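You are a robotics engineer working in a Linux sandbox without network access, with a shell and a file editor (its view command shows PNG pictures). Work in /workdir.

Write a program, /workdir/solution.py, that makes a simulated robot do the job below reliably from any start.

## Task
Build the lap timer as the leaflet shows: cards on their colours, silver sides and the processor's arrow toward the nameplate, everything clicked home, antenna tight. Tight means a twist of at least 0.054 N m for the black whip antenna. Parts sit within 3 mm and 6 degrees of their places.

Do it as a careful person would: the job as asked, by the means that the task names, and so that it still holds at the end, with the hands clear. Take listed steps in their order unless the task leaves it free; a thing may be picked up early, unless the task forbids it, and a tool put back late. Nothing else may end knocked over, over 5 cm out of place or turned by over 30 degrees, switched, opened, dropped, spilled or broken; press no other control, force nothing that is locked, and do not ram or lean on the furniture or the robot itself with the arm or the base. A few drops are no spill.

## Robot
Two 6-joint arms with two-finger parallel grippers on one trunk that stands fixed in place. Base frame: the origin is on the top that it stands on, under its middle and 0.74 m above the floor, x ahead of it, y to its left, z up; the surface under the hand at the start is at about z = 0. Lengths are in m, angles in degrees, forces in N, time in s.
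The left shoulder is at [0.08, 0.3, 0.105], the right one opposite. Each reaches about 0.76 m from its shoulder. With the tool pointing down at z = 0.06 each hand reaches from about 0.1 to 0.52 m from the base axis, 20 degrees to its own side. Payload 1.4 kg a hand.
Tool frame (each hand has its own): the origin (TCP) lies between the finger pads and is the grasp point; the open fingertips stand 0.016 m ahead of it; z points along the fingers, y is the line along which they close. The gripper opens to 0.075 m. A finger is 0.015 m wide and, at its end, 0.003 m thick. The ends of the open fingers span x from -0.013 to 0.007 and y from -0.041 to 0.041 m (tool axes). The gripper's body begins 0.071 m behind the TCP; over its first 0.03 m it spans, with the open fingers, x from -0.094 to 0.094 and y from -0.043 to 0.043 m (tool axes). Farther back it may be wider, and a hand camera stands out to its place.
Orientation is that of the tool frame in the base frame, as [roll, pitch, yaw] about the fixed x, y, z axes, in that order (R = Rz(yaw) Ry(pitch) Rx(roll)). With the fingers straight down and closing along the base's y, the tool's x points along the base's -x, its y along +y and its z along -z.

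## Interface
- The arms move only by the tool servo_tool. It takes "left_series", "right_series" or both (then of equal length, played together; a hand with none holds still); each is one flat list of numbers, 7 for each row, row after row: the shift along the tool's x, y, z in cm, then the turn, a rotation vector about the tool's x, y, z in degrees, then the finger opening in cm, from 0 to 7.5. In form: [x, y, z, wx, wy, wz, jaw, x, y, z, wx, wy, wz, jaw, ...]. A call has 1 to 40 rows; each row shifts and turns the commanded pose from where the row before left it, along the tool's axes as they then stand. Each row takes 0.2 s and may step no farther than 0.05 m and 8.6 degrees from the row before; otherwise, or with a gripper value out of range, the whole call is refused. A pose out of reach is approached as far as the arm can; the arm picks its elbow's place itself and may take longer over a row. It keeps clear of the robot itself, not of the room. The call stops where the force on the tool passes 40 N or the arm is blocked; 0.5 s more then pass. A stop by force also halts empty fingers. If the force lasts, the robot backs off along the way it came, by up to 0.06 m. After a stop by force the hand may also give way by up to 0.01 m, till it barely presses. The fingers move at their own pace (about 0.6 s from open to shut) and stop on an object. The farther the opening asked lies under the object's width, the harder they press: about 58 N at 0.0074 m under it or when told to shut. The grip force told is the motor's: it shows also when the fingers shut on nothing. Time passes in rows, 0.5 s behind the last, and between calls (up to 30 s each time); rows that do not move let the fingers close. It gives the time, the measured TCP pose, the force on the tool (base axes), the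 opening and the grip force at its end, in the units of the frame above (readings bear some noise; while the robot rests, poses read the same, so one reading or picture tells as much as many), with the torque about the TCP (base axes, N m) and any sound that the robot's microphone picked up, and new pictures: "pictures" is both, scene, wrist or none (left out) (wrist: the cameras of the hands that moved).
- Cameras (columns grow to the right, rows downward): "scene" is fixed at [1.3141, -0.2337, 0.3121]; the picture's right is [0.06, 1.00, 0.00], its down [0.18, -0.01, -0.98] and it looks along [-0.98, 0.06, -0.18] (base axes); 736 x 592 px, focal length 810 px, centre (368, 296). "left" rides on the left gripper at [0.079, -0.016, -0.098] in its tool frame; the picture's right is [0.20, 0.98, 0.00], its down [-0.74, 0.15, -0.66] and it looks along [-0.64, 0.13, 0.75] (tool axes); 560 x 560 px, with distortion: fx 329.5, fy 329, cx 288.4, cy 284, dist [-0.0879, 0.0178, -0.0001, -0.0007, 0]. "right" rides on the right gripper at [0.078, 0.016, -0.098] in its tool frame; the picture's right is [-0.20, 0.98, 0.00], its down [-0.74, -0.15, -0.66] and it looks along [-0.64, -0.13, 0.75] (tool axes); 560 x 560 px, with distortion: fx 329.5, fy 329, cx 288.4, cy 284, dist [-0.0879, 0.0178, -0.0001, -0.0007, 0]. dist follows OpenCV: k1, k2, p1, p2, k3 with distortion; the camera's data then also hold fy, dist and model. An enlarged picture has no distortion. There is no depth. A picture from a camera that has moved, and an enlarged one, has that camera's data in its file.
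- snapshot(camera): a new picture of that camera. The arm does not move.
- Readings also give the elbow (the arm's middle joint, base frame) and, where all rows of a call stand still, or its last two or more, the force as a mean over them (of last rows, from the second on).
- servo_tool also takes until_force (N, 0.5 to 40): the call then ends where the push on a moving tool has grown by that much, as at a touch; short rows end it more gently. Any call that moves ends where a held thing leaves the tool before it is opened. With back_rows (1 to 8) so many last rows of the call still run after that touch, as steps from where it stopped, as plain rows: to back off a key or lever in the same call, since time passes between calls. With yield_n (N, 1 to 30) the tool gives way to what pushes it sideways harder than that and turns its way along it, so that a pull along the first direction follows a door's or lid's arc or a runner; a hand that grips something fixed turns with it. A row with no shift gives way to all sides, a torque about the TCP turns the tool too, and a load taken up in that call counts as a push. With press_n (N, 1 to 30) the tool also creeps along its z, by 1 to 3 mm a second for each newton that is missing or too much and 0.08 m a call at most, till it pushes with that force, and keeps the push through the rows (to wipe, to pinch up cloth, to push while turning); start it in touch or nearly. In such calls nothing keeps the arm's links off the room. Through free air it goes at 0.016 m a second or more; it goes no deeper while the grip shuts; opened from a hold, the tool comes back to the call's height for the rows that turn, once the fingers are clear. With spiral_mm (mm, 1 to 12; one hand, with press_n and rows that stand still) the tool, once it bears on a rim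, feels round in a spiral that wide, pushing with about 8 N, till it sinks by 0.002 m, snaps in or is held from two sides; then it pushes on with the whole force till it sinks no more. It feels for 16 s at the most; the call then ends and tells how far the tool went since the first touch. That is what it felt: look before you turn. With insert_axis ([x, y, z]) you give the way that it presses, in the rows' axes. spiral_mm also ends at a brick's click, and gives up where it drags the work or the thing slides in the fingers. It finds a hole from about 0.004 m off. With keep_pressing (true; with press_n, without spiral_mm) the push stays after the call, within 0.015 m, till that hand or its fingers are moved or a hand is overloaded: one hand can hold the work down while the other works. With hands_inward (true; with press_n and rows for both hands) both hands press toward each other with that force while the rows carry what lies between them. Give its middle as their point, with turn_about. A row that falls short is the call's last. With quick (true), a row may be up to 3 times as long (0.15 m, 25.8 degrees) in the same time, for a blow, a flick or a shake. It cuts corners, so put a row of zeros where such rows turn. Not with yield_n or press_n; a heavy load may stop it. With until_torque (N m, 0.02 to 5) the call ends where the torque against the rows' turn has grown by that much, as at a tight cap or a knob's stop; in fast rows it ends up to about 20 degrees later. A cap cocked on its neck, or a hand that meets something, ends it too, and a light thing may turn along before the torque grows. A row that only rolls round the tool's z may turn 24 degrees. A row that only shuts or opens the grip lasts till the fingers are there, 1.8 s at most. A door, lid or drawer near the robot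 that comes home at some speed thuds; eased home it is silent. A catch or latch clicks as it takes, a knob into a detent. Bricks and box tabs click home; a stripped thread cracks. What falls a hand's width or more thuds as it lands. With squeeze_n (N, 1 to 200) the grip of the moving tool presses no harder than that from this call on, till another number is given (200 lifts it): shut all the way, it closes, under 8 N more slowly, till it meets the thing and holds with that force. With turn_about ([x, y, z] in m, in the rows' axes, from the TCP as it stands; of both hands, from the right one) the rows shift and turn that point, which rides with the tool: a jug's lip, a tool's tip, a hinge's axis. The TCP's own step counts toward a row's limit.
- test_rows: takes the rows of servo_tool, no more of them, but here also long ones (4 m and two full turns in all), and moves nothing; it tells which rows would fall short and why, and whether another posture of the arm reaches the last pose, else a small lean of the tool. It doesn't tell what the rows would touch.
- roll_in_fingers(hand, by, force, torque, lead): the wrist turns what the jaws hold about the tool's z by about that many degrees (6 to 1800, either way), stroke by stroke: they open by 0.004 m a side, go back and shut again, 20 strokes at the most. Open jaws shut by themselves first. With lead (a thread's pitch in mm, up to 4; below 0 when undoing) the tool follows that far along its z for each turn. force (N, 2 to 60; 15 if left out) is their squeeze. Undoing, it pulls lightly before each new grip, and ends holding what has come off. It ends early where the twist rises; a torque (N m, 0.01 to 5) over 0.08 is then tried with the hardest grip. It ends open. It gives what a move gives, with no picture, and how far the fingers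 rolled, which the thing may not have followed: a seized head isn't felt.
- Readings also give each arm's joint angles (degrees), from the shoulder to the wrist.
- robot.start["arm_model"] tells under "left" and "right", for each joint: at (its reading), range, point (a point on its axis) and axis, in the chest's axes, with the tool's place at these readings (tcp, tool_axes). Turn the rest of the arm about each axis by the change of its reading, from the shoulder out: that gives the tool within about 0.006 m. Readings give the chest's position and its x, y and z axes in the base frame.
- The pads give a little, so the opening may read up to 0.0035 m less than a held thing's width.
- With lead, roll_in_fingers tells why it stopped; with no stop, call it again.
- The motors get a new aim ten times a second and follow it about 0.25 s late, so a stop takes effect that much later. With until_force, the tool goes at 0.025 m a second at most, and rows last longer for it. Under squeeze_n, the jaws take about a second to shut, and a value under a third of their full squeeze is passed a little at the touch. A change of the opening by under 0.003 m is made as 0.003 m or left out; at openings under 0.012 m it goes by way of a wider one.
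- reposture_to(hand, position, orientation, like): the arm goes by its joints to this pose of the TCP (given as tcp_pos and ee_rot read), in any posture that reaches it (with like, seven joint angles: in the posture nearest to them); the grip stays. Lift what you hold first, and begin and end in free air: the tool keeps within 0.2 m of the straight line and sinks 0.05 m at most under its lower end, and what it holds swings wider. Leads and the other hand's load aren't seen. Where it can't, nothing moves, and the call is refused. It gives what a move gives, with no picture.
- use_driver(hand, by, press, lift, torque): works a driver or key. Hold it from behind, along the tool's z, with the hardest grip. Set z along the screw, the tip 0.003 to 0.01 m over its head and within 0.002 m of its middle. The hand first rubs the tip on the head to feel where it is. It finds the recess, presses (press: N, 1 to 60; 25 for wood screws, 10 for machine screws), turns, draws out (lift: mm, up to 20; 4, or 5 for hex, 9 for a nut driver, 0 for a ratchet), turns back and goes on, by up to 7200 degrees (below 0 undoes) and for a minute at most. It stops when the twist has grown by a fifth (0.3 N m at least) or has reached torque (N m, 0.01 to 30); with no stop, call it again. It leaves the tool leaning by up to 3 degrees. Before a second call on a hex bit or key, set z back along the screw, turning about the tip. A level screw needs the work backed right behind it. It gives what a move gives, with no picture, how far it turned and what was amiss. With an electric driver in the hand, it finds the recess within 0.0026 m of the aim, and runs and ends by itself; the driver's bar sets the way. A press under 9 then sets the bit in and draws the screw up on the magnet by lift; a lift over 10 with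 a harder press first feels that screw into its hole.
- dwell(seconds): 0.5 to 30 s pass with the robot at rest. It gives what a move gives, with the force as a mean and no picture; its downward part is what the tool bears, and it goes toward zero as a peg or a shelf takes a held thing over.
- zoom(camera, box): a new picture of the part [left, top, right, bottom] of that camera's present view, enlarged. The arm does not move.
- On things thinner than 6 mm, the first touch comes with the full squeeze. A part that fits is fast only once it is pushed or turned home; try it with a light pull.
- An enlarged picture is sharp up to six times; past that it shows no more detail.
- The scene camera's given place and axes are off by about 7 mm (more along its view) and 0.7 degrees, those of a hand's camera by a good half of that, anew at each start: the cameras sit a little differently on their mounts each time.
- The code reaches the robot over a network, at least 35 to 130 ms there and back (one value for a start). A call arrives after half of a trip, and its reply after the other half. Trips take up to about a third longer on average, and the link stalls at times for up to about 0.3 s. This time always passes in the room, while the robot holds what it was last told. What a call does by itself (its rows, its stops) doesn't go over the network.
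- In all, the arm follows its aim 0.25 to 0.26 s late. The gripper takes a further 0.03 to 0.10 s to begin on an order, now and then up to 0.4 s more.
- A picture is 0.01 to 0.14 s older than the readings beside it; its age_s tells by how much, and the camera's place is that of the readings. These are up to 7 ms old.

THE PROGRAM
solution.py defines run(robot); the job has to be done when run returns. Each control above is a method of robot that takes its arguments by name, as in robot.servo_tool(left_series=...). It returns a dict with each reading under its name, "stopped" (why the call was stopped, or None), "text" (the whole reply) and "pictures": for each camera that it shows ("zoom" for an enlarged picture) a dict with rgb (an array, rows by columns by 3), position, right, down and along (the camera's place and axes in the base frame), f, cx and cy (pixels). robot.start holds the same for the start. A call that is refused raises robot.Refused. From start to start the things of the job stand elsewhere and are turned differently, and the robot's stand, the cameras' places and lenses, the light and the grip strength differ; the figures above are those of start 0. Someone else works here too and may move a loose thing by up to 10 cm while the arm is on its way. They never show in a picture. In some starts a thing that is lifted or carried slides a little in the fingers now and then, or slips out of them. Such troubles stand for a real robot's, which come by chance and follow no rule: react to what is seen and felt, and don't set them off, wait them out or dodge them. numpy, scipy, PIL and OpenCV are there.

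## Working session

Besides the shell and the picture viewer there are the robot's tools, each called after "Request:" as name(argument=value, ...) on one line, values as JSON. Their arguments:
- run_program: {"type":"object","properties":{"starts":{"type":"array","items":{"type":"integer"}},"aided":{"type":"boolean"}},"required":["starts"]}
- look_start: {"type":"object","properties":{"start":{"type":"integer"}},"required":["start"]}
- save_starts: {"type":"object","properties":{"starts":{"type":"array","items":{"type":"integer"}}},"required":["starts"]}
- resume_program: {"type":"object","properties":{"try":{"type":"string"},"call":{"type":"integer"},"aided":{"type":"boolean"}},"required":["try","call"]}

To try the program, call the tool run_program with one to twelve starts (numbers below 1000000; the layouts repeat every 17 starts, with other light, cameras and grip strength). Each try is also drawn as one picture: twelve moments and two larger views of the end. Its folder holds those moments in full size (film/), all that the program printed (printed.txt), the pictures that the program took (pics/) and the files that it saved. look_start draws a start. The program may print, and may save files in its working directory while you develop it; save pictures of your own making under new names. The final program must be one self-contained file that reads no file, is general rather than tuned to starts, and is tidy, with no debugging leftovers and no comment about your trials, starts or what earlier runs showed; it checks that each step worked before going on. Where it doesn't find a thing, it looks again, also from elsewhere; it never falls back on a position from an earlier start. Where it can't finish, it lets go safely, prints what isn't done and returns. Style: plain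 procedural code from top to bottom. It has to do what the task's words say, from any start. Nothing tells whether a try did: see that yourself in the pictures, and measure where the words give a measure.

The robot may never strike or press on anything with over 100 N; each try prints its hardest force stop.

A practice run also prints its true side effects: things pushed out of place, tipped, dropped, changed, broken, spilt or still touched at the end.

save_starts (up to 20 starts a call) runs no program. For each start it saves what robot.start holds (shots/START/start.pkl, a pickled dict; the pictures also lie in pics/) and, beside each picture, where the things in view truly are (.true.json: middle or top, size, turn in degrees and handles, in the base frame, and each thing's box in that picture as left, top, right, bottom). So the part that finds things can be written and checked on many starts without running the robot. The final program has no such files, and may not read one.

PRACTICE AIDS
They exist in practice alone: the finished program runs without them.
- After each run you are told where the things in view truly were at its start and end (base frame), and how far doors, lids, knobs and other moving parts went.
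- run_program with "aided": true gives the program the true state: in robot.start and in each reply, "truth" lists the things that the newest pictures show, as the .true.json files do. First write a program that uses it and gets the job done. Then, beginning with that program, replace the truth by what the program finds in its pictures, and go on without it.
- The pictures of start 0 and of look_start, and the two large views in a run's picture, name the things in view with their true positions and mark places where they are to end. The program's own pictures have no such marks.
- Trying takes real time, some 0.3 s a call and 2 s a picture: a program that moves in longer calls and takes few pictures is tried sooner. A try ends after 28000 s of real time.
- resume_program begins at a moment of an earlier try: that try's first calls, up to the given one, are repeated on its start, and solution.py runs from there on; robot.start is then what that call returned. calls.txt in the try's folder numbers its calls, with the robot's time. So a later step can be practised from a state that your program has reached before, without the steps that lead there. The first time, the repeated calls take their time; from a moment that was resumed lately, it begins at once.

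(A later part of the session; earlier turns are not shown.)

```bash
cd /workdir; cat src/b_vision.py
```

```text
# --------------------------------------------------------------------------------------- seeing

HUES = {'red': (-2, 13, 0.22), 'orange': (19, 10, 0.3), 'yellow': (47, 14, 0.25), 'green': (130, 28, 0.17),
        'teal': (184, 16, 0.2), 'blue': (220, 15, 0.27), 'purple': (270, 24, 0.22)}  # hue, its leeway, saturation
GREYS = {'black': 0, 'dark': 0.5, 'grey': 2, 'white': 3, 'table': 3}
GOOD_FIT = 0.45


def camera_pose(shot):
    return untwist(twist(frame(shot['position'], np.transpose([shot['right'], shot['down'], shot['along']]))))


def table_colour(rgb):
    pixels = rgb[::4, ::4].reshape(-1, 3).astype(float)
    bright = pixels.mean(1)
    return np.median(pixels[(np.ptp(pixels, axis=1) < 0.3 * bright) & (bright > 0.7 * np.percentile(bright, 97))], 0)


def picture(w, points=None, margin=0.0):
    """A picture of some points with a margin around them, or of all in view, with a map for each colour."""
    lens = w.lens
    size = lens['rgb'].shape[0]
    middle, half = np.full(2, size / 2), size / 2
    if points is not None:
        seen = apply(inv(tool_pose(w) @ w.mount), points)
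        rays = np.clip(seen[:, :2] / np.maximum(seen[:, 2:], 0.02), -1.1, 1.1)
        r2 = (rays**2).sum(1, keepdims=True)
        pixels = rays * (1 + lens['dist'][0] * r2 + lens['dist'][1] * r2**2) * lens['f'] + (lens['cx'], lens['cy'])
        pixels = np.clip(pixels, 0, size)
        half = np.clip(np.ptp(pixels, axis=0).max() / 2 + 4 + margin / norm(seen.mean(0)) * lens['f'], size / 12, half)
        middle = np.clip((pixels.min(0) + pixels.max(0)) / 2, half, size - half)
    shot = w.robot.zoom(camera='right', box=[int(edge) for edge in (*(middle - half), *(middle + half))])['pictures']['zoom']
    w.reading = camera_pose(shot) @ inv(camera_pose(lens)) @ w.first_reading
    rgb = cv2.GaussianBlur((shot['rgb'] * w.white.mean() / w.white).astype(np.float32), (0, 0), 0.7)
    hue = cv2.cvtColor(rgb, cv2.COLOR_RGB2HSV)[..., 0]
    saturation = np.ptp(rgb, axis=2) / (rgb.max(2) + 20)
    maps = {name: np.clip((saturation - least) / 0.1 + 0.5, 0, 1)
            * np.clip((leeway - np.abs((hue - centre + 180) % 360 - 180)) / 5 + 0.5, 0, 1)
            for name, (centre, leeway, least) in HUES.items()}
    maps['light'] = np.log((rgb.mean(2) + 10) / np.float32(w.white.mean() + 10))
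    return SimpleNamespace(rgb=rgb, maps=maps, f=shot['f'], centre=np.array([shot['cx'], shot['cy']]),
                           reading=w.reading, camera=tool_pose(w) @ w.mount,
                           hand=moved(inv(w.mount), hand_shape(w.reply['right_finger_gap'])))


def project(view, points):
    return points[..., :2] / points[..., 2:] * view.f + view.centre


def sight_lines(view, pixels):
    return np.c_[(pixels - view.centre) / view.f, np.ones(len(pixels))]


def sample(image, pixels):
    return cv2.remap(image, pixels.astype(np.float32), None, cv2.INTER_LINEAR, borderMode=cv2.BORDER_REPLICATE)


def cast(view, scene, pixels):
    """Which solid of a scene, given in the camera's frame, shows at each pixel (-1: none), and how far off."""
    rays = sight_lines(view, pixels)
    hit, depth = np.full(len(rays), -1), np.full(len(rays), np.inf)
    for index, s in enumerate(scene):
        along = rays @ s.planes[:, :3].T
        crossing = -s.planes[:, 3] / np.where(along == 0, 1e-12, along)
        enter, leave = np.where(along < 0, crossing, 0).max(1), np.where(along >= 0, crossing, np.inf).min(1)
        nearer = (enter < leave) & (enter < depth)
        hit[nearer], depth[nearer] = index, enter[nearer]
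    return hit, depth


def backdrop(view, solids):
    """The hand and those of the solids that come into a picture, in the camera's frame."""
    edge = sight_lines(view, np.array([(0, 0), view.rgb.shape[1::-1]]))[:, :2]

    def in_view(p):
        return ((p[:, :2] > edge[0] * p[:, 2:]).any(0) & (p[:, :2] < edge[1] * p[:, 2:]).any(0)).all()

    return [s for s in view.hand + moved(inv(view.camera), solids) if in_view(s.points)]


def contrast(inside, outside):
    """The map in which the edge between two paints shows, and by what factor the step is to be taken."""
    if inside in HUES:
        return inside, 1
    if outside in HUES:
        return outside, -1
    if inside in GREYS and outside in GREYS:
        return 'light', 2 * np.sign(GREYS[inside] - GREYS[outside])
    return 'light', 0


def outline(view, T, solids, others, step):
    """Points on the edges that a thing at T should show, with their pixels, normals and contrasts."""
    own = moved(inv(view.camera) @ T, solids)
    panes = [s for s in own + others if s.paint == 'clear']
    own, others = ([s for s in scene if s.paint != 'clear'] for scene in (own, others))
    points, normals, owner = [np.zeros((0, 3))], [np.zeros((0, 2))], []
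    for index, s in enumerate(own):
        if s.points[:, 2].min() < 0.02:
            continue
        pixels = project(view, s.points)
        a = cv2.convexHull(pixels.astype(np.float32), returnPoints=False)[:, 0]
        b = np.roll(a, -1)
        sides = pixels[b] - pixels[a]
        length = norm(sides, axis=1)
        ends = np.r_[0, np.cumsum(length)]
        at = np.arange(step / 2, ends[-1], step)
        k = np.searchsorted(ends, at) - 1
        t = (at - ends[k]) / length[k] * s.points[a[k], 2]
        t = (t / (t + (ends[k + 1] - at) / length[k] * s.points[b[k], 2]))[:, None]
        points.append(s.points[a[k]] * (1 - t) + s.points[b[k]] * t)
        normals.append(sides[k, ::-1] * (1, -1) / length[k, None])
        owner += [index] * len(k)
    points, normals, owner = np.vstack(points), np.vstack(normals), np.array(owner, int)
    pixels = project(view, points)
    shown = ((pixels > 4) & (pixels < view.rgb.shape[0] - 5)).all(1)
    points, normals, owner, pixels = points[shown], normals[shown], owner[shown], pixels[shown]
    paints = np.array([s.paint for s in own + others] + ['table'])
    (inner, inner_depth), (outer, outer_depth) = (cast(view, own + others, pixels + d * normals) for d in (-1.5, 2.5))
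    depth = points[:, 2]
    contrasts = [contrast(a, b) for a, b in zip(paints[owner], paints[outer])]
    cues, factors = np.array([c for c, _ in contrasts], str), np.array([f for _, f in contrasts], float)
    keep = ((paints[inner] == paints[owner]) & (paints[outer] != paints[owner]) & (factors != 0)
            & (outer_depth > depth * (1 - 6 / view.f) - MM)
            & (inner_depth > depth - np.where(inner == owner, 0.03, 2 * MM)))
    return SimpleNamespace(points=apply(inv(T) @ view.camera, points[keep]), pixels=pixels[keep], normals=normals[keep],
                           cues=cues[keep], factors=factors[keep], depth=depth[keep],
                           veiled=cast(view, panes, pixels[keep])[1] < depth[keep] - 2 * MM)


def edge_offsets(view, edges, reach):
    """How far along its normal each edge truly lies, in pixels, and whether it shows at all."""
    steps = np.arange(-reach - 4, reach + 5)
    lines = edges.pixels[:, None] + edges.normals[:, None] * steps[:, None]
    profile = np.zeros(lines.shape[:2])
    for cue in set(edges.cues):
        these = edges.cues == cue
        profile[these] = sample(view.maps[cue], lines[these]) * edges.factors[these, None]
    drop = (profile[:, 2:-6] + profile[:, 3:-5] - profile[:, 5:-3] - profile[:, 6:-2]) / 2
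    best = np.argmax(np.tanh(drop) * (1 - 0.4 * (steps[4:-4] / reach)**2), 1)
    every = np.arange(len(best))
    rgb = sample(view.rgb, lines)[every[:, None], best[:, None] + np.arange(1, 8)]
    across = rgb[:, :1] - rgb[:, -1:]
    share = np.clip(((rgb - rgb[:, -1:]) * across).sum(2) / ((across**2).sum(2) + 1e-3), 0, 1)
    slope = np.maximum(share[:, :-1] - share[:, 1:], 0)**2 + 1e-9
    return best - reach + slope @ (np.arange(6) - 2.5) / slope.sum(1), drop[every, best] > 0.3


def slide(view, T, solids, others, span):
    """Shifts a thing across the picture, by up to span, to where its edges agree best; also tells how well."""
    edges = outline(view, T, solids, others, 9)
    if len(edges.points) < 8:
        return T, 0.0
    scale = np.median(edges.depth) / view.f
    stride = max(2, int(span / scale / 10))
    offsets = np.array(list(product(np.arange(-10, 11) * stride, repeat=2)))
    score = np.zeros(len(offsets))
    for cue in set(edges.cues):
        these = edges.cues == cue
        blurred = cv2.blur(view.maps[cue], (stride | 1, stride | 1))
        inner, outer = (sample(blurred, (edges.pixels[these] + d * edges.normals[these])[:, None] + offsets)
                        for d in (-stride, stride))
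        score += np.tanh((inner - outer) * edges.factors[these, None]).sum(0)
    best = np.argmax(score * (1 - 0.1 * (offsets**2).sum(1) / (10 * stride)**2))
    return shift(*view.camera[:3, :2] @ offsets[best] * scale) @ T, score[best] / (len(edges.points) + 10)


def agreement(view, T, solids, others):
    """What share of the edges of a thing at T lie on edges in the picture; faint ones behind the cover count less."""
    edges = outline(view, T, solids, others, 5)
    if len(edges.points) < 12:
        return 0.0
    offsets, shown = edge_offsets(view, edges, 4)
    close = shown & (np.abs(offsets) < np.maximum(1.5, 0.3 * MM * view.f / edges.depth))
    return close.sum() / (np.where(edges.veiled & ~shown, 0.25, 1).sum() + 15)


def fit(view, T, solids, others, expected, leeway):
    """Moves a thing from T until its edges lie on those in the picture; also tells their agreement.

    The columns of leeway are the twists by which it may well differ from the expected pose.
    """
    prior = inv(leeway @ leeway.T + np.diag([1e-9] * 3 + [1e-3] * 3))
    for reach in (20, 9, 4):
        edges = outline(view, T, solids, others, 5)
        if len(edges.points) < 12:
            return T, 0.0
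        offsets, shown = edge_offsets(view, edges, reach)
        if shown.sum() < 12:
            return T, 0.0
        points, normals = edges.points[shown], edges.normals[shown]
        goal = ((edges.pixels * edges.normals).sum(1) + offsets)[shown]
        for turn in range(6):
            relative = inv(view.camera) @ T
            seen = apply(relative, points)
            miss = goal - (project(view, seen) * normals).sum(1)
            slope = np.c_[normals, -(normals * seen[:, :2]).sum(1) / seen[:, 2]] * view.f / seen[:, 2:] @ relative[:3, :3]
            slope = np.c_[slope, np.radians(np.cross(points, slope))]
            noise = max(0.6, 1.2 * np.median(np.abs(miss)), (reach - 4) * 0.6 * 0.7**turn)
            weighted = slope.T / (1 + (miss / noise)**2)**2 / (3 * noise)**2
            T = T @ untwist(np.linalg.solve(weighted @ slope + prior, weighted @ miss + prior @ twist(inv(T) @ expected)))
    return T, agreement(view, T, solids, others)


def calibrate(w):
    """Finds how the camera sits on the hand, from where it sees the open fingers."""
    tool, fingers = tool_pose(w), hand_shape(w.reply['right_finger_gap'])
    tips = [SimpleNamespace(points=s.points, planes=s.planes, paint='black') for s in fingers[:4]]
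    view = picture(w, apply(tool, corners(tips)), 0.015)
    others = view.hand[4:]
    start, _ = slide(view, tool, tips, others, 0.01)
    seen, _ = fit(view, start, tips, others, tool, np.diag([4 * MM] * 3 + [0.3] * 3))
    w.mount = inv(seen) @ tool @ w.mount


def leeway(w, name, T, doubt):
    """By what twists a thing may seem to differ from T: six for its own moves, then six for the arm's error."""
    at_tool = adjoint(inv(T) @ tool_pose(w))
    if w.carrier.get(name) == 'hand':
        return np.c_[at_tool * np.array([1, 0.5, 1, 300, 1500, 300]) * doubt, np.zeros((6, 6))]
    if name in FLAT:
        own = np.array([1, 1, 0, 0, 0, 400]) * doubt
    elif w.carrier.get(name) in FLAT:
        own = np.array([0.25, 0.25, 1, 600, 600, 600]) * doubt
    else:
        tip = min(doubt * (300 if name == 'cover' else 1000), 12)
        own = np.array([doubt, doubt, doubt / 2, tip, tip, min(doubt * 1000, 12)])
    upright = adjoint(frame((0, 0, 0), T[:3, :3].T))
    return np.c_[upright * own, at_tool * np.array([6 * MM] * 3 + [1.5] * 3) * w.drift]


def register(w, name, expected, seen, leeways):
    """Takes in a sighting: shares the surprise between the thing's place and the arm's error."""
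    carrier = w.carrier.get(name, 'table')
    if carrier == 'hand':
        assign(w, name, carrier, seen)
        return
    shares = np.linalg.pinv(leeways) @ twist(inv(expected) @ seen)
    T = seen @ untwist(-leeways[:, 6:] @ shares[6:])
    if carrier == 'table':
        foot = apply(T, corners(SHAPES[name]))[:, 2].min()
        T = level(T) if name in FLAT else shift(z=-foot if foot < 0.01 else 0) @ T
    link = unrolled(w.reading)
    w.error = inv(link) @ T @ inv(seen) @ tool_pose(w) @ inv(w.reading) @ link
    w.drift = 0.15 if name in FLAT else max(0.15, 0.6 * w.drift)
    assign(w, name, carrier, T)


def stray(w, name, doubt):
    """How far from where it is believed a thing may show."""
    if w.carrier[name] == 'hand':
        return 2.5 * doubt
    return 2.5 * doubt + w.drift * (0.012 + 0.05 * norm((pose_of(w, name) - tool_pose(w))[:3, 3]))


def measure(w, view, name, doubt):
    """Measures a thing that should be within about `doubt` of where it is believed; tells whether it is there."""
    view.camera = tool_pose(w) @ w.mount
    T, solids = pose_of(w, name), assembly(w, name)
    others, leeways = backdrop(view, surroundings(w, name)), leeway(w, name, T, doubt)
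    results = [fit(view, T, solids, others, T, leeways)]
    if results[0][1] < 0.75:
        start, _ = slide(view, T, solids, others, stray(w, name, doubt))
        results.append(fit(view, start, solids, others, T, leeways))
    if w.carrier[name] == 'hand':  # it counts as having slipped only where that fits clearly better
        results.append((T, agreement(view, T, solids, others) + 0.06))
    seen, quality = max(results, key=lambda result: result[1])
    if quality >= GOOD_FIT:
        register(w, name, T, seen, leeways)
    return quality >= GOOD_FIT


def look(w, name, doubt=1 * MM, focus=None):
    """Measures a thing in a new picture of it, or of some points on it."""
    points = apply(pose_of(w, name), corners(assembly(w, name)) if focus is None else focus)
    return measure(w, picture(w, points, stray(w, name, doubt)), name, doubt)


def attitudes(name):
    """All ways in which a thing may stand or lie on the table."""
    rests = [np.eye(4)]
    if name in PARTS:
        rests += [rest for rest in PARTS[name].rests if slant(rest) > 1]
    if name in ('processor', 'cover'):
        rests += [spin(axis, tip) for axis in (X, Y) for tip in ((-45, -20, 20, 45) if name == 'processor' else (-20, 20))]
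    yaws = np.arange(0, 180 if name == 'cover' else 360, 10 if name in FLAT else 15)
    poses = (spin(Z, yaws)[:, None] @ np.array(rests)).reshape(-1, 4, 4)
    return shift(z=-apply(poses, corners(SHAPES[name]))[..., 2].min(-1)) @ poses


def spots(view, mark, others):
    """Sight lines to the blobs that could be a certain solid on the table, the likeliest first."""
    mask = view.maps[mark.paint] > 0.5 if mark.paint in HUES else view.maps['light'] < -0.7
    count, _, stats, middles = cv2.connectedComponentsWithStats(cv2.morphologyEx(
        mask.astype(np.uint8), cv2.MORPH_CLOSE, np.ones((5, 5), np.uint8)))
    paints = np.array([s.paint for s in others] + ['table'])[cast(view, others, middles[1:])[0]]
    rays = sight_lines(view, middles[1:]) @ view.camera[:3, :3].T
    depth = (mark.points[:, 2].mean() - view.camera[2, 3]) / np.minimum(rays[:, 2], -1e-3)
    size = np.sqrt(stats[1:, cv2.CC_STAT_AREA] / np.prod(np.sort(np.ptp(mark.points, axis=0))[1:])) * depth / view.f
    reach = norm((view.camera[:3, 3] + rays * depth[:, None] - SHOULDER)[:, :2], axis=1)
    likely = (size > 0.25) & (size < 1.7) & (reach < 0.95) & (stats[1:, cv2.CC_STAT_AREA] > 12)
    likely &= ~np.isin(paints, ['hidden', mark.paint])
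    return rays[likely][np.argsort(np.abs(size[likely] - 0.8))][:4]


def find(w, name, overview):
    """Looks for a thing anywhere in the present view; tells whether it has been found."""
    solids, known = assembly(w, name), surroundings(w, name)
    mark = next((s for s in solids if s.paint in HUES), solids[0])
    poses = attitudes(name)
    marks = apply(poses, mark.points).mean(1)
    for ray in spots(overview, mark, backdrop(overview, known)):
        eye = overview.camera[:3, 3]
        offsets = eye + ray * ((marks[:, 2:] - eye[2]) / ray[2]) - marks
        guesses = shift(*offsets.T) @ poses
        view = picture(w, apply(guesses, corners(solids)).reshape(-1, 3), 0.01)
        others = backdrop(view, known)
        trials = sorted((slide(view, T, solids, others, 0.02) for T in guesses), key=lambda trial: -trial[1])
        results = []
        for T, _ in trials[:4]:
            T = level(T) if name in FLAT else T
            leeways = leeway(w, name, T, 0.025)
            results.append((T, leeways, *fit(view, T, solids, others, T, leeways)))
        T, leeways, seen, quality = max(results, key=lambda result: result[3])
        if quality > GOOD_FIT + 0.1:
            w.carrier[name] = 'table'
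            register(w, name, T, seen, leeways)
            return True
    return False
```

```bash
cd /workdir; cat src/c_motion.py src/d_plan.py
```

```text
# --------------------------------------------------------------------------------------- moving

RISES = np.array([(0, -up - near, near, 0, 0, 0) for up, near in
                  ((0, 0), (6, 0), (13, 0), (24, 0), (4, 12), (13, 12), (6, 28), (20, 28))])


def carried(w):
    return next(iter(riders(w, 'hand')), None)


def send(w, rows, **options):
    """Plays rows; raises where the arm runs into something or the fingers lose what they hold."""
    for first in range(0, len(rows), 40):
        w.reply = w.robot.servo_tool(right_series=np.round(rows[first:first + 40], 4).ravel().tolist(), **options)
        move, w.reading = twist(inv(w.reading) @ read_pose(w.reply)), read_pose(w.reply)
        w.clicked |= 'snap' in w.reply.get('heard', '')
        w.drift = max(w.drift, min(1, w.drift + 4 * norm(move[:3]) + norm(move[3:]) / 60))
        if w.width and w.reply['right_finger_gap'] < 0.6 * w.width:
            name, w.width = carried(w), 0
            if name:
                assign(w, name, 'table', level(pose_of(w, name)))
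                w.lost.add(name)
            raise RuntimeError('the fingers have lost their hold')
        if w.reply['stopped'] and 'until_torque' not in options:
            raise RuntimeError(w.reply['stopped'])


def rows_along(w, path, step):
    """The rows that take the tool along some true poses, in steps of at most this length."""
    readings, rows = corrected(np.array(path), inv(w.error)), []
    for a, b in zip(readings, readings[1:]):
        move = twist(inv(a) @ b)
        count = 1 + int(max(norm(move[:3]) / step, norm(move[3:]) / min(8.3, 400 * step)))
        marks = [untwist(move * i / count) for i in range(count + 1)]
        rows += [[*twist(inv(c) @ d) * (100, 100, 100, 1, 1, 1), 100 * w.jaw] for c, d in zip(marks, marks[1:])]
    return rows


def line(w, T, step=0.012):
    send(w, rows_along(w, [tool_pose(w), T, T], step))


def stand_still(w, count, **options):
    send(w, [[0, 0, 0, 0, 0, 0, 100 * w.jaw]] * count, **options)


def set_jaw(w, opening):
    w.jaw = min(opening, 0.075)
    stand_still(w, 1)


def arm_balls(w, q):
    """Forearm, hand and load as balls, at the joint angles q."""
    tool = tool_at(q)
    balls = [forearm_balls(q), hand_balls(tool, w.jaw)]
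    if carried(w):
        points = grid(SHAPES[carried(w)], 0.03)
        balls.append(placed(tool @ w.local[carried(w)], np.c_[points, np.zeros(len(points))]))
    return np.concatenate(balls, -2)


def travel(w, T):
    """Goes to a pose through free air, rising and drawing in on the way as far as the things around ask."""
    start, goal = joints(tool_pose(w)), joints(T)
    routes = np.array([(start, start + a, goal + b, goal) for a in RISES for b in RISES])
    marks = np.r_[np.arange(0, 1, 1 / 6), np.arange(1, 2, 1 / 18), np.linspace(2, 3, 7)]
    blend = np.maximum(0, 1 - np.abs(marks[:, None] - np.arange(4)))
    balls = arm_balls(w, blend @ routes)
    gaps = np.minimum(clearance(balls, surroundings(w, carried(w)), 0.04), headroom(balls))
    lengths = norm(np.diff(balls[..., :3], axis=1), axis=-1).max(-1)
    toll = 1 + 60 * (1 - gaps / 0.04)**2 + 500 * (gaps < 0.005)
    best = np.argmin((lengths * (toll[:, 1:] + toll[:, :-1])).sum(1))
    if gaps[best, 6:].min() < min(0, gaps[best, 0]):
        raise RuntimeError('there is no free way for the hand')
    for a, b in zip(routes[best], routes[best, 1:]):
        if np.abs(b - a).max() > 0.5:
            a = joints(tool_pose(w))
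            path = tool_at(np.linspace(a, b, 2 + int(np.abs(b - a).max() / (4 if carried(w) else 6))))
            send(w, rows_along(w, path, 0.03 if carried(w) else 0.045))
    line(w, T)


def lower(w, T):
    """Sinks gently to a pose or onto what is in the way, and takes back what the arm could not follow."""
    line(w, T, 0.003)
    send(w, rows_along(w, [T, tool_pose(w)], 0.005))


def let_go(w):
    """Opens the fingers a little and draws them back."""
    w.width = 0
    set_jaw(w, max(w.jaw, w.reply['right_finger_gap'] + 0.014 * (w.jaw == 0)))
    line(w, within_reach(tool_pose(w) @ shift(z=-0.018)), 0.008)
    line(w, within_reach(shift(z=0.012) @ tool_pose(w) @ shift(z=-0.012)))


# ------------------------------------------------------------------------------------ searching

LOOKOUTS = np.array([shift(*SHOULDER[:2]) @ spin(Z, bearing) @ shift(out, 0, up) @ downward(0, lean)
                     for out, up, lean, bearings in ((0.2, 0.18, 14, (-25, 15, 50, 80)), (0.3, 0.27, 33, (70, 40, 10, -25)),
                                                     (0.25, 0.23, 22, (-45, -5, 30, 62)), (0.36, 0.3, 45, (55, 25, -5)),
                                                     (0.16, 0.16, 3, (-20, 20, 60)))
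                     for bearing in bearings])
CELL, MAP_CORNER, MAP_SIZE = 0.005, np.array([-0.1, -0.8]), (220, 260)


def in_sight(w, name):
    seen = apply(inv(tool_pose(w) @ w.mount) @ pose_of(w, name), corners(SHAPES[name])).mean(0)
    across, down = seen[:2] / max(seen[2], 1e-3)
    return abs(across) < 0.8 and -0.8 < down < min(0.4, abs(across) - 0.15)


def look_around(w):
    """Measures the large things in sight anew, and looks for those that are missing."""
    for name in FLAT[::-1]:
        if name not in w.lost and in_sight(w, name):
            look(w, name, 4 * MM)
    view = picture(w)
    for name in [name for name in SHAPES if name in w.lost]:
        view.camera = tool_pose(w) @ w.mount
        if find(w, name, view):
            w.lost.remove(name)
    return view


def search(w):
    """Looks for what is missing, first from near where it last was, then from everywhere else."""
    if not carried(w):
        w.jaw = 0
    last = next((pose_of(w, name) for name in w.lost if name in w.carrier), tool_pose(w))
    aims = apply(LOOKOUTS, np.array([(-0.04, 0, 0.19)]))[:, 0]
    for T in LOOKOUTS[np.argsort(norm(aims[:, :2] - last[:2, 3], axis=1))]:
        travel(w, T)
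        look_around(w)
        if not w.lost:
            return
    raise LookupError('cannot find the ' + ', the '.join(sorted(w.lost)))


def cells(points):
    return np.clip(np.round((points[..., :2] - MAP_CORNER) / CELL), 0, np.array(MAP_SIZE) - 1).astype(np.int32)


def room_map(solids, blocked):
    """For each cell of the table, the distance to the nearest solid or blocked cell; negative within them."""
    taken = blocked.astype(np.uint8)
    for s in solids:
        cv2.fillConvexPoly(taken, cv2.convexHull(cells(s.points)[:, ::-1].copy()), 1)
    return CELL * (ndimage.distance_transform_edt(taken == 0) - ndimage.distance_transform_edt(taken))


def room(distances, poses, name):
    """How far a thing at each of these poses keeps from everything in a room map."""
    points = grid(SHAPES[name], 0.025)
    if name == 'base':
        points = points[points[:, 2] == 0]
    index = cells(apply(poses, points))
    return distances[index[..., 0], index[..., 1]].min(-1)


def survey(w):
    """Finds all things, and marks where the table ends or something unknown lies on it."""
    w.jaw, views = 0, []
    for T in LOOKOUTS[:8]:
        travel(w, T)
        views.append(look_around(w))
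    if w.lost:
        search(w)
    points = np.c_[np.indices(MAP_SIZE).reshape(2, -1).T * CELL + MAP_CORNER, np.zeros(np.prod(MAP_SIZE))]
    bare = np.zeros(len(points), bool)
    for view in views:
        view.camera = corrected(view.reading, w.error) @ w.mount
        seen = apply(inv(view.camera), points)
        pixels = project(view, seen)
        inside = np.flatnonzero((seen[:, 2] > 0.05) & ((pixels > 0) & (pixels < len(view.rgb) - 1)).all(1))
        inside = inside[cast(view, backdrop(view, surroundings(w)), pixels[inside])[0] < 0]
        column, row = pixels[inside].astype(int).T
        bare[inside] |= view.maps['light'][row, column] > -0.5
    apart = room_map(surroundings(w), np.zeros(MAP_SIZE)) > 0.02
    w.blocked = ndimage.binary_opening(~bare.reshape(MAP_SIZE) & apart, np.ones((4, 4)))


def inspect(w, name):
    """Measures a thing, after what carries it; raises if it is not there."""
    on_table = w.carrier[name] == 'table'
    if w.carrier[name] in FLAT:
        inspect(w, w.carrier[name])
    if not look(w, name, 5 * MM if on_table else 1.5 * MM) and not look(w, name, 15 * MM if on_table else 6 * MM):
        w.lost.add(name)
        raise RuntimeError(f'the {name} is not where it was')


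# ------------------------------------------------------------------------------------- planning

UPRIGHT = 10  # the hand presses parts home leaning by no more than this


def lean_of(T):
    return 180 - slant(T)


def rate(w, name, poses, tools, openings, host='table', rise=0.0):
    """Scores from 0 (impossible) to 1 for holding a thing at some poses with some grasps, and raising it from there."""
    T = poses @ tools
    score = np.clip(np.minimum(slack(T) - 4, slack(shift(z=rise) @ T)) / 8, 0, 1) * (lean_of(T) < 75)
    viable = score > 0
    openings = np.broadcast_to(np.minimum(openings, 0.075), score.shape)[viable]
    balls = np.concatenate([forearm_balls(joints(T[viable])),
                            *(hand_balls(T[viable] @ shift(z=-back), openings) for back in (0, 0.015, 0.03))], -2)
    near = np.minimum(headroom(balls), clearance(balls, surroundings(w, name), 0.005))
    far = clearance(balls, surroundings(w, name, host), 0.02)
    score[viable] *= np.clip(np.minimum((near - 0.5 * MM) / 0.004, far / 0.02), 0, 1)
    return score * (1 - lean_of(T) / 150)


def fits_around(w, name, tools, openings):
    """Which grasps keep the open fingers clear of the thing itself."""
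    return clearance(hand_balls(tools, np.minimum(openings, 0.075)), assembly(w, name), 0.005) > MM


def taking_scores(w, name):
    p = PARTS[name]
    return (rate(w, name, pose_of(w, name), p.grasps, p.widths + p.spare, w.carrier[name], 0.012)
            * fits_around(w, name, p.grasps, p.widths + p.spare))


def seating_scores(w, name, tools, widths):
    """How well each grasp puts a part into the base, for each way in which it may sit there."""
    p = PARTS[name]
    seats = (pose_of(w, 'base') @ p.seats)[:, None]
    scores = rate(w, name, seats, tools, widths + 0.014, 'base', 0.045 if name == 'cover' else 0.015)
    return scores * (lean_of(tools) <= p.lean)


def stops(w, name):
    """Free places on the table where a part could be set down for a new grip, and how roomy each is."""
    count, rests = 6000, PARTS[name].rests
    out = w.random.uniform(0.2, 0.6, count)
    poses = (shift(*SHOULDER[:2]) @ spin(Z, w.random.uniform(-40, 70, count)) @ shift(out)
             @ spin(Z, w.random.uniform(0, 360, count)) @ rests[w.random.integers(len(rests), size=count)])
    poses = shift(z=-apply(poses, corners(SHAPES[name]))[..., 2].min(-1)) @ poses
    space = room(room_map(surroundings(w, name) + w.lane, w.blocked), poses, name)
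    scores = np.clip((space - 0.008) / 0.027, 0, 1) * np.clip(1 - 2 * (out - 0.4), 0, 1)
    best = np.argsort(-scores, kind='stable')[:200]
    return poses[best], scores[best]


def plan_move(w, name, to_base):
    """Chooses a grasp on a part, and where to take it: into the base, or to a stop on the way there.

    Returns the grasp, the part's width in it, the thing that is to carry the part, and its pose on that.
    """
    p = PARTS[name]
    if carried(w):
        tools, widths = np.r_[p.grasps, [inv(w.local[name])]], np.r_[p.widths, w.width]
        taking = np.arange(len(tools)) == len(p.grasps)
    else:
        tools, widths, taking = p.grasps, p.widths, taking_scores(w, name)
    upright = np.where(lean_of(tools) <= UPRIGHT, 1, 0.6)
    goals, scores = [('base', seat) for seat in p.seats], seating_scores(w, name, tools, widths) * upright * to_base
    if (scores * taking).max() < 0.35 * taking.max():
        poses, space = stops(w, name)
        at_stop = rate(w, name, poses[:, None], tools, widths + p.spare, rise=0.012) * space[:, None]
        regrip = at_stop * fits_around(w, name, tools, widths + p.spare)
        worth = scores.max(0) if to_base else upright * (lean_of(tools) <= p.lean)
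        for _ in range(3):
            onward = at_stop * 0.5 * (regrip * worth).max(1, keepdims=True)
            worth = np.maximum(worth, onward.max(0))
        goals, scores = goals + [('table', T) for T in poses], np.r_[scores, onward]
        if name in STANDS and carried(w):
            stand, x, z = STANDS[name]
            back = rate(w, name, pose_of(w, stand) @ shift(x * MM, 0, z * MM), tools, widths + 0.014, stand)
            goals, scores = goals + [(stand, shift(x * MM, 0, z * MM))], np.r_[scores, [0.1 * back]]
    goal, grasp = np.unravel_index(np.argmax(scores * taking), scores.shape)
    if not scores[goal, grasp] * taking[grasp] > 0:
        raise RuntimeError(f'no way to move the {name}')
    return tools[grasp], widths[grasp], *goals[goal]


def screwing_poses(base):
    """The tool's poses along one stroke that turns the antenna."""
    hold = base @ PARTS['antenna'].seats[0] @ shift(z=0.067)
    return shift(*hold[:3, 3]) @ downward(polar(hold)[1]) @ spin(Z, np.arange(-96, 97, 8))


def imagined(w):
    """A copy of what is known, to try things out in; loose parts are left out, as they can be cleared away."""
    carrier = {name: carrier for name, carrier in w.carrier.items() if name in FLAT or carrier in FLAT}
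    return SimpleNamespace(**{**vars(w), 'carrier': carrier, 'local': dict(w.local)})


def offers(w, names):
    """For the parts to be put in, the scores of the grasps by which they can be taken off their stands."""
    trial, taking = imagined(w), {}
    for name in names:
        taking[name] = np.zeros(len(PARTS[name].grasps))
        if w.carrier[name] in ('card stand', 'parts stand'):
            taking[name] = taking_scores(trial, name) * np.maximum(0, 1 - lean_of(PARTS[name].grasps) / 60)
            del trial.carrier[name]
    return taking


def ease_of_work(w, taking, base):
    """From 0 to 1, how well the hardest of the parts on offer could be put in with the base at this pose."""
    trial, ease = imagined(w), 1
    trial.local['base'] = base
    for name in taking:
        p = PARTS[name]
        scores = seating_scores(trial, name, p.grasps, p.widths).max(0)
        trial.carrier[name], trial.local[name] = 'base', p.seats[0]
        ease = min(ease, scores[lean_of(p.grasps) <= UPRIGHT].max())
        if taking[name].max() > 0:
            ease = min(ease, (scores * taking[name]).max() / taking[name].max())
        if name == 'antenna':
            ease = min(ease, rate(trial, name, np.eye(4), screwing_poses(base), 0.04, 'base').min())
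        if ease < 0.1:
            break
    return ease


def plan_slide(w, names):
    """The cheapest way for the base over the table to a place where the parts named can be put in."""
    start = pose_of(w, 'base')
    shape = (41, 41, 24)
    i, j, k = np.indices(shape).reshape(3, -1)
    first = np.ravel_multi_index((28, 24, 0), shape)
    poses = shift(0.02 * (i - i[first]), 0.02 * (j - j[first])) @ start @ spin(Z, 15 * k)
    loose = [name for name in riders(w, 'table') if name in PARTS]
    firm = room(room_map(surroundings(w, 'base', *loose), w.blocked), poses, 'base')
    toll = 1 + 30 * np.clip(1 - firm / 0.035, 0, 1)**2 + 1000 * (firm < 0.008) + 200 * np.maximum(0, polar(poses)[0] - 0.52)
    for name in loose:
        toll += 8 * (room(room_map(moved(pose_of(w, name), SHAPES[name]), np.zeros(MAP_SIZE)), poses, 'base') < 0.025)
    graph = sparse.csr_matrix((len(poses), len(poses)))
    for di, dj, dk in ((1, 0, 0), (0, 1, 0), (1, 1, 0), (1, -1, 0), (0, 0, 1)):
        here = np.flatnonzero((i + di < shape[0]) & (j + dj < shape[1]) & (j + dj >= 0))
        there = np.ravel_multi_index((i[here] + di, j[here] + dj, k[here] + dk), shape, mode='wrap')
        graph += sparse.csr_matrix((0.01 * norm([di, dj, 1.5 * dk]) * (toll[here] + toll[there]), (here, there)), graph.shape)
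    cost, previous = dijkstra(graph, directed=False, indices=first, return_predecessors=True)
    cost += 0.05 * toll
    for name in names:
        out, bearing = polar(poses @ PARTS[name].seats[0])
        cost += np.where((out > 0.2) & (out < (0.35 if name in ('cover', 'antenna') else 0.39)) & (bearing > -35), 0, np.inf)
    taking, node, least = offers(w, names), None, np.inf
    for candidate in np.argsort(cost)[:300]:
        if cost[candidate] >= least:
            break
        ease = ease_of_work(w, taking, poses[candidate])
        total = cost[candidate] + 3 * max(0, 0.85 - ease) + 10 * max(0, 0.5 - ease)
        if ease > 0.1 and total < least:
            node, least, w.ease = candidate, total, min(ease, 0.55)
    if node is None:
        raise RuntimeError('no place for the base within reach')
    nodes = [node]
    while nodes[-1] != first:
        nodes.append(previous[nodes[-1]])
    return poses[nodes[::-1]]




def slide_merits(w, path):
    """The merit of each grasp on the base for sliding it up to each pose of a path."""
    pinches = np.c_[(BASE_GRASPS @ shift(z=0.012))[:, :3, 3], np.zeros(len(BASE_GRASPS))]
    usable = clearance(pinches[:, None], assembly(w, 'base'), 0.01) < MM
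    usable &= fits_around(w, 'base', BASE_GRASPS, BASE_WIDTHS + 0.016)
    scores = np.minimum.accumulate(rate(w, 'base', path[:, None], BASE_GRASPS, BASE_WIDTHS + 0.016) * usable)
    return np.arange(len(path))[:, None] * scores**0.7 * (1 - 4 * norm(pinches[:, :2], axis=1))
```

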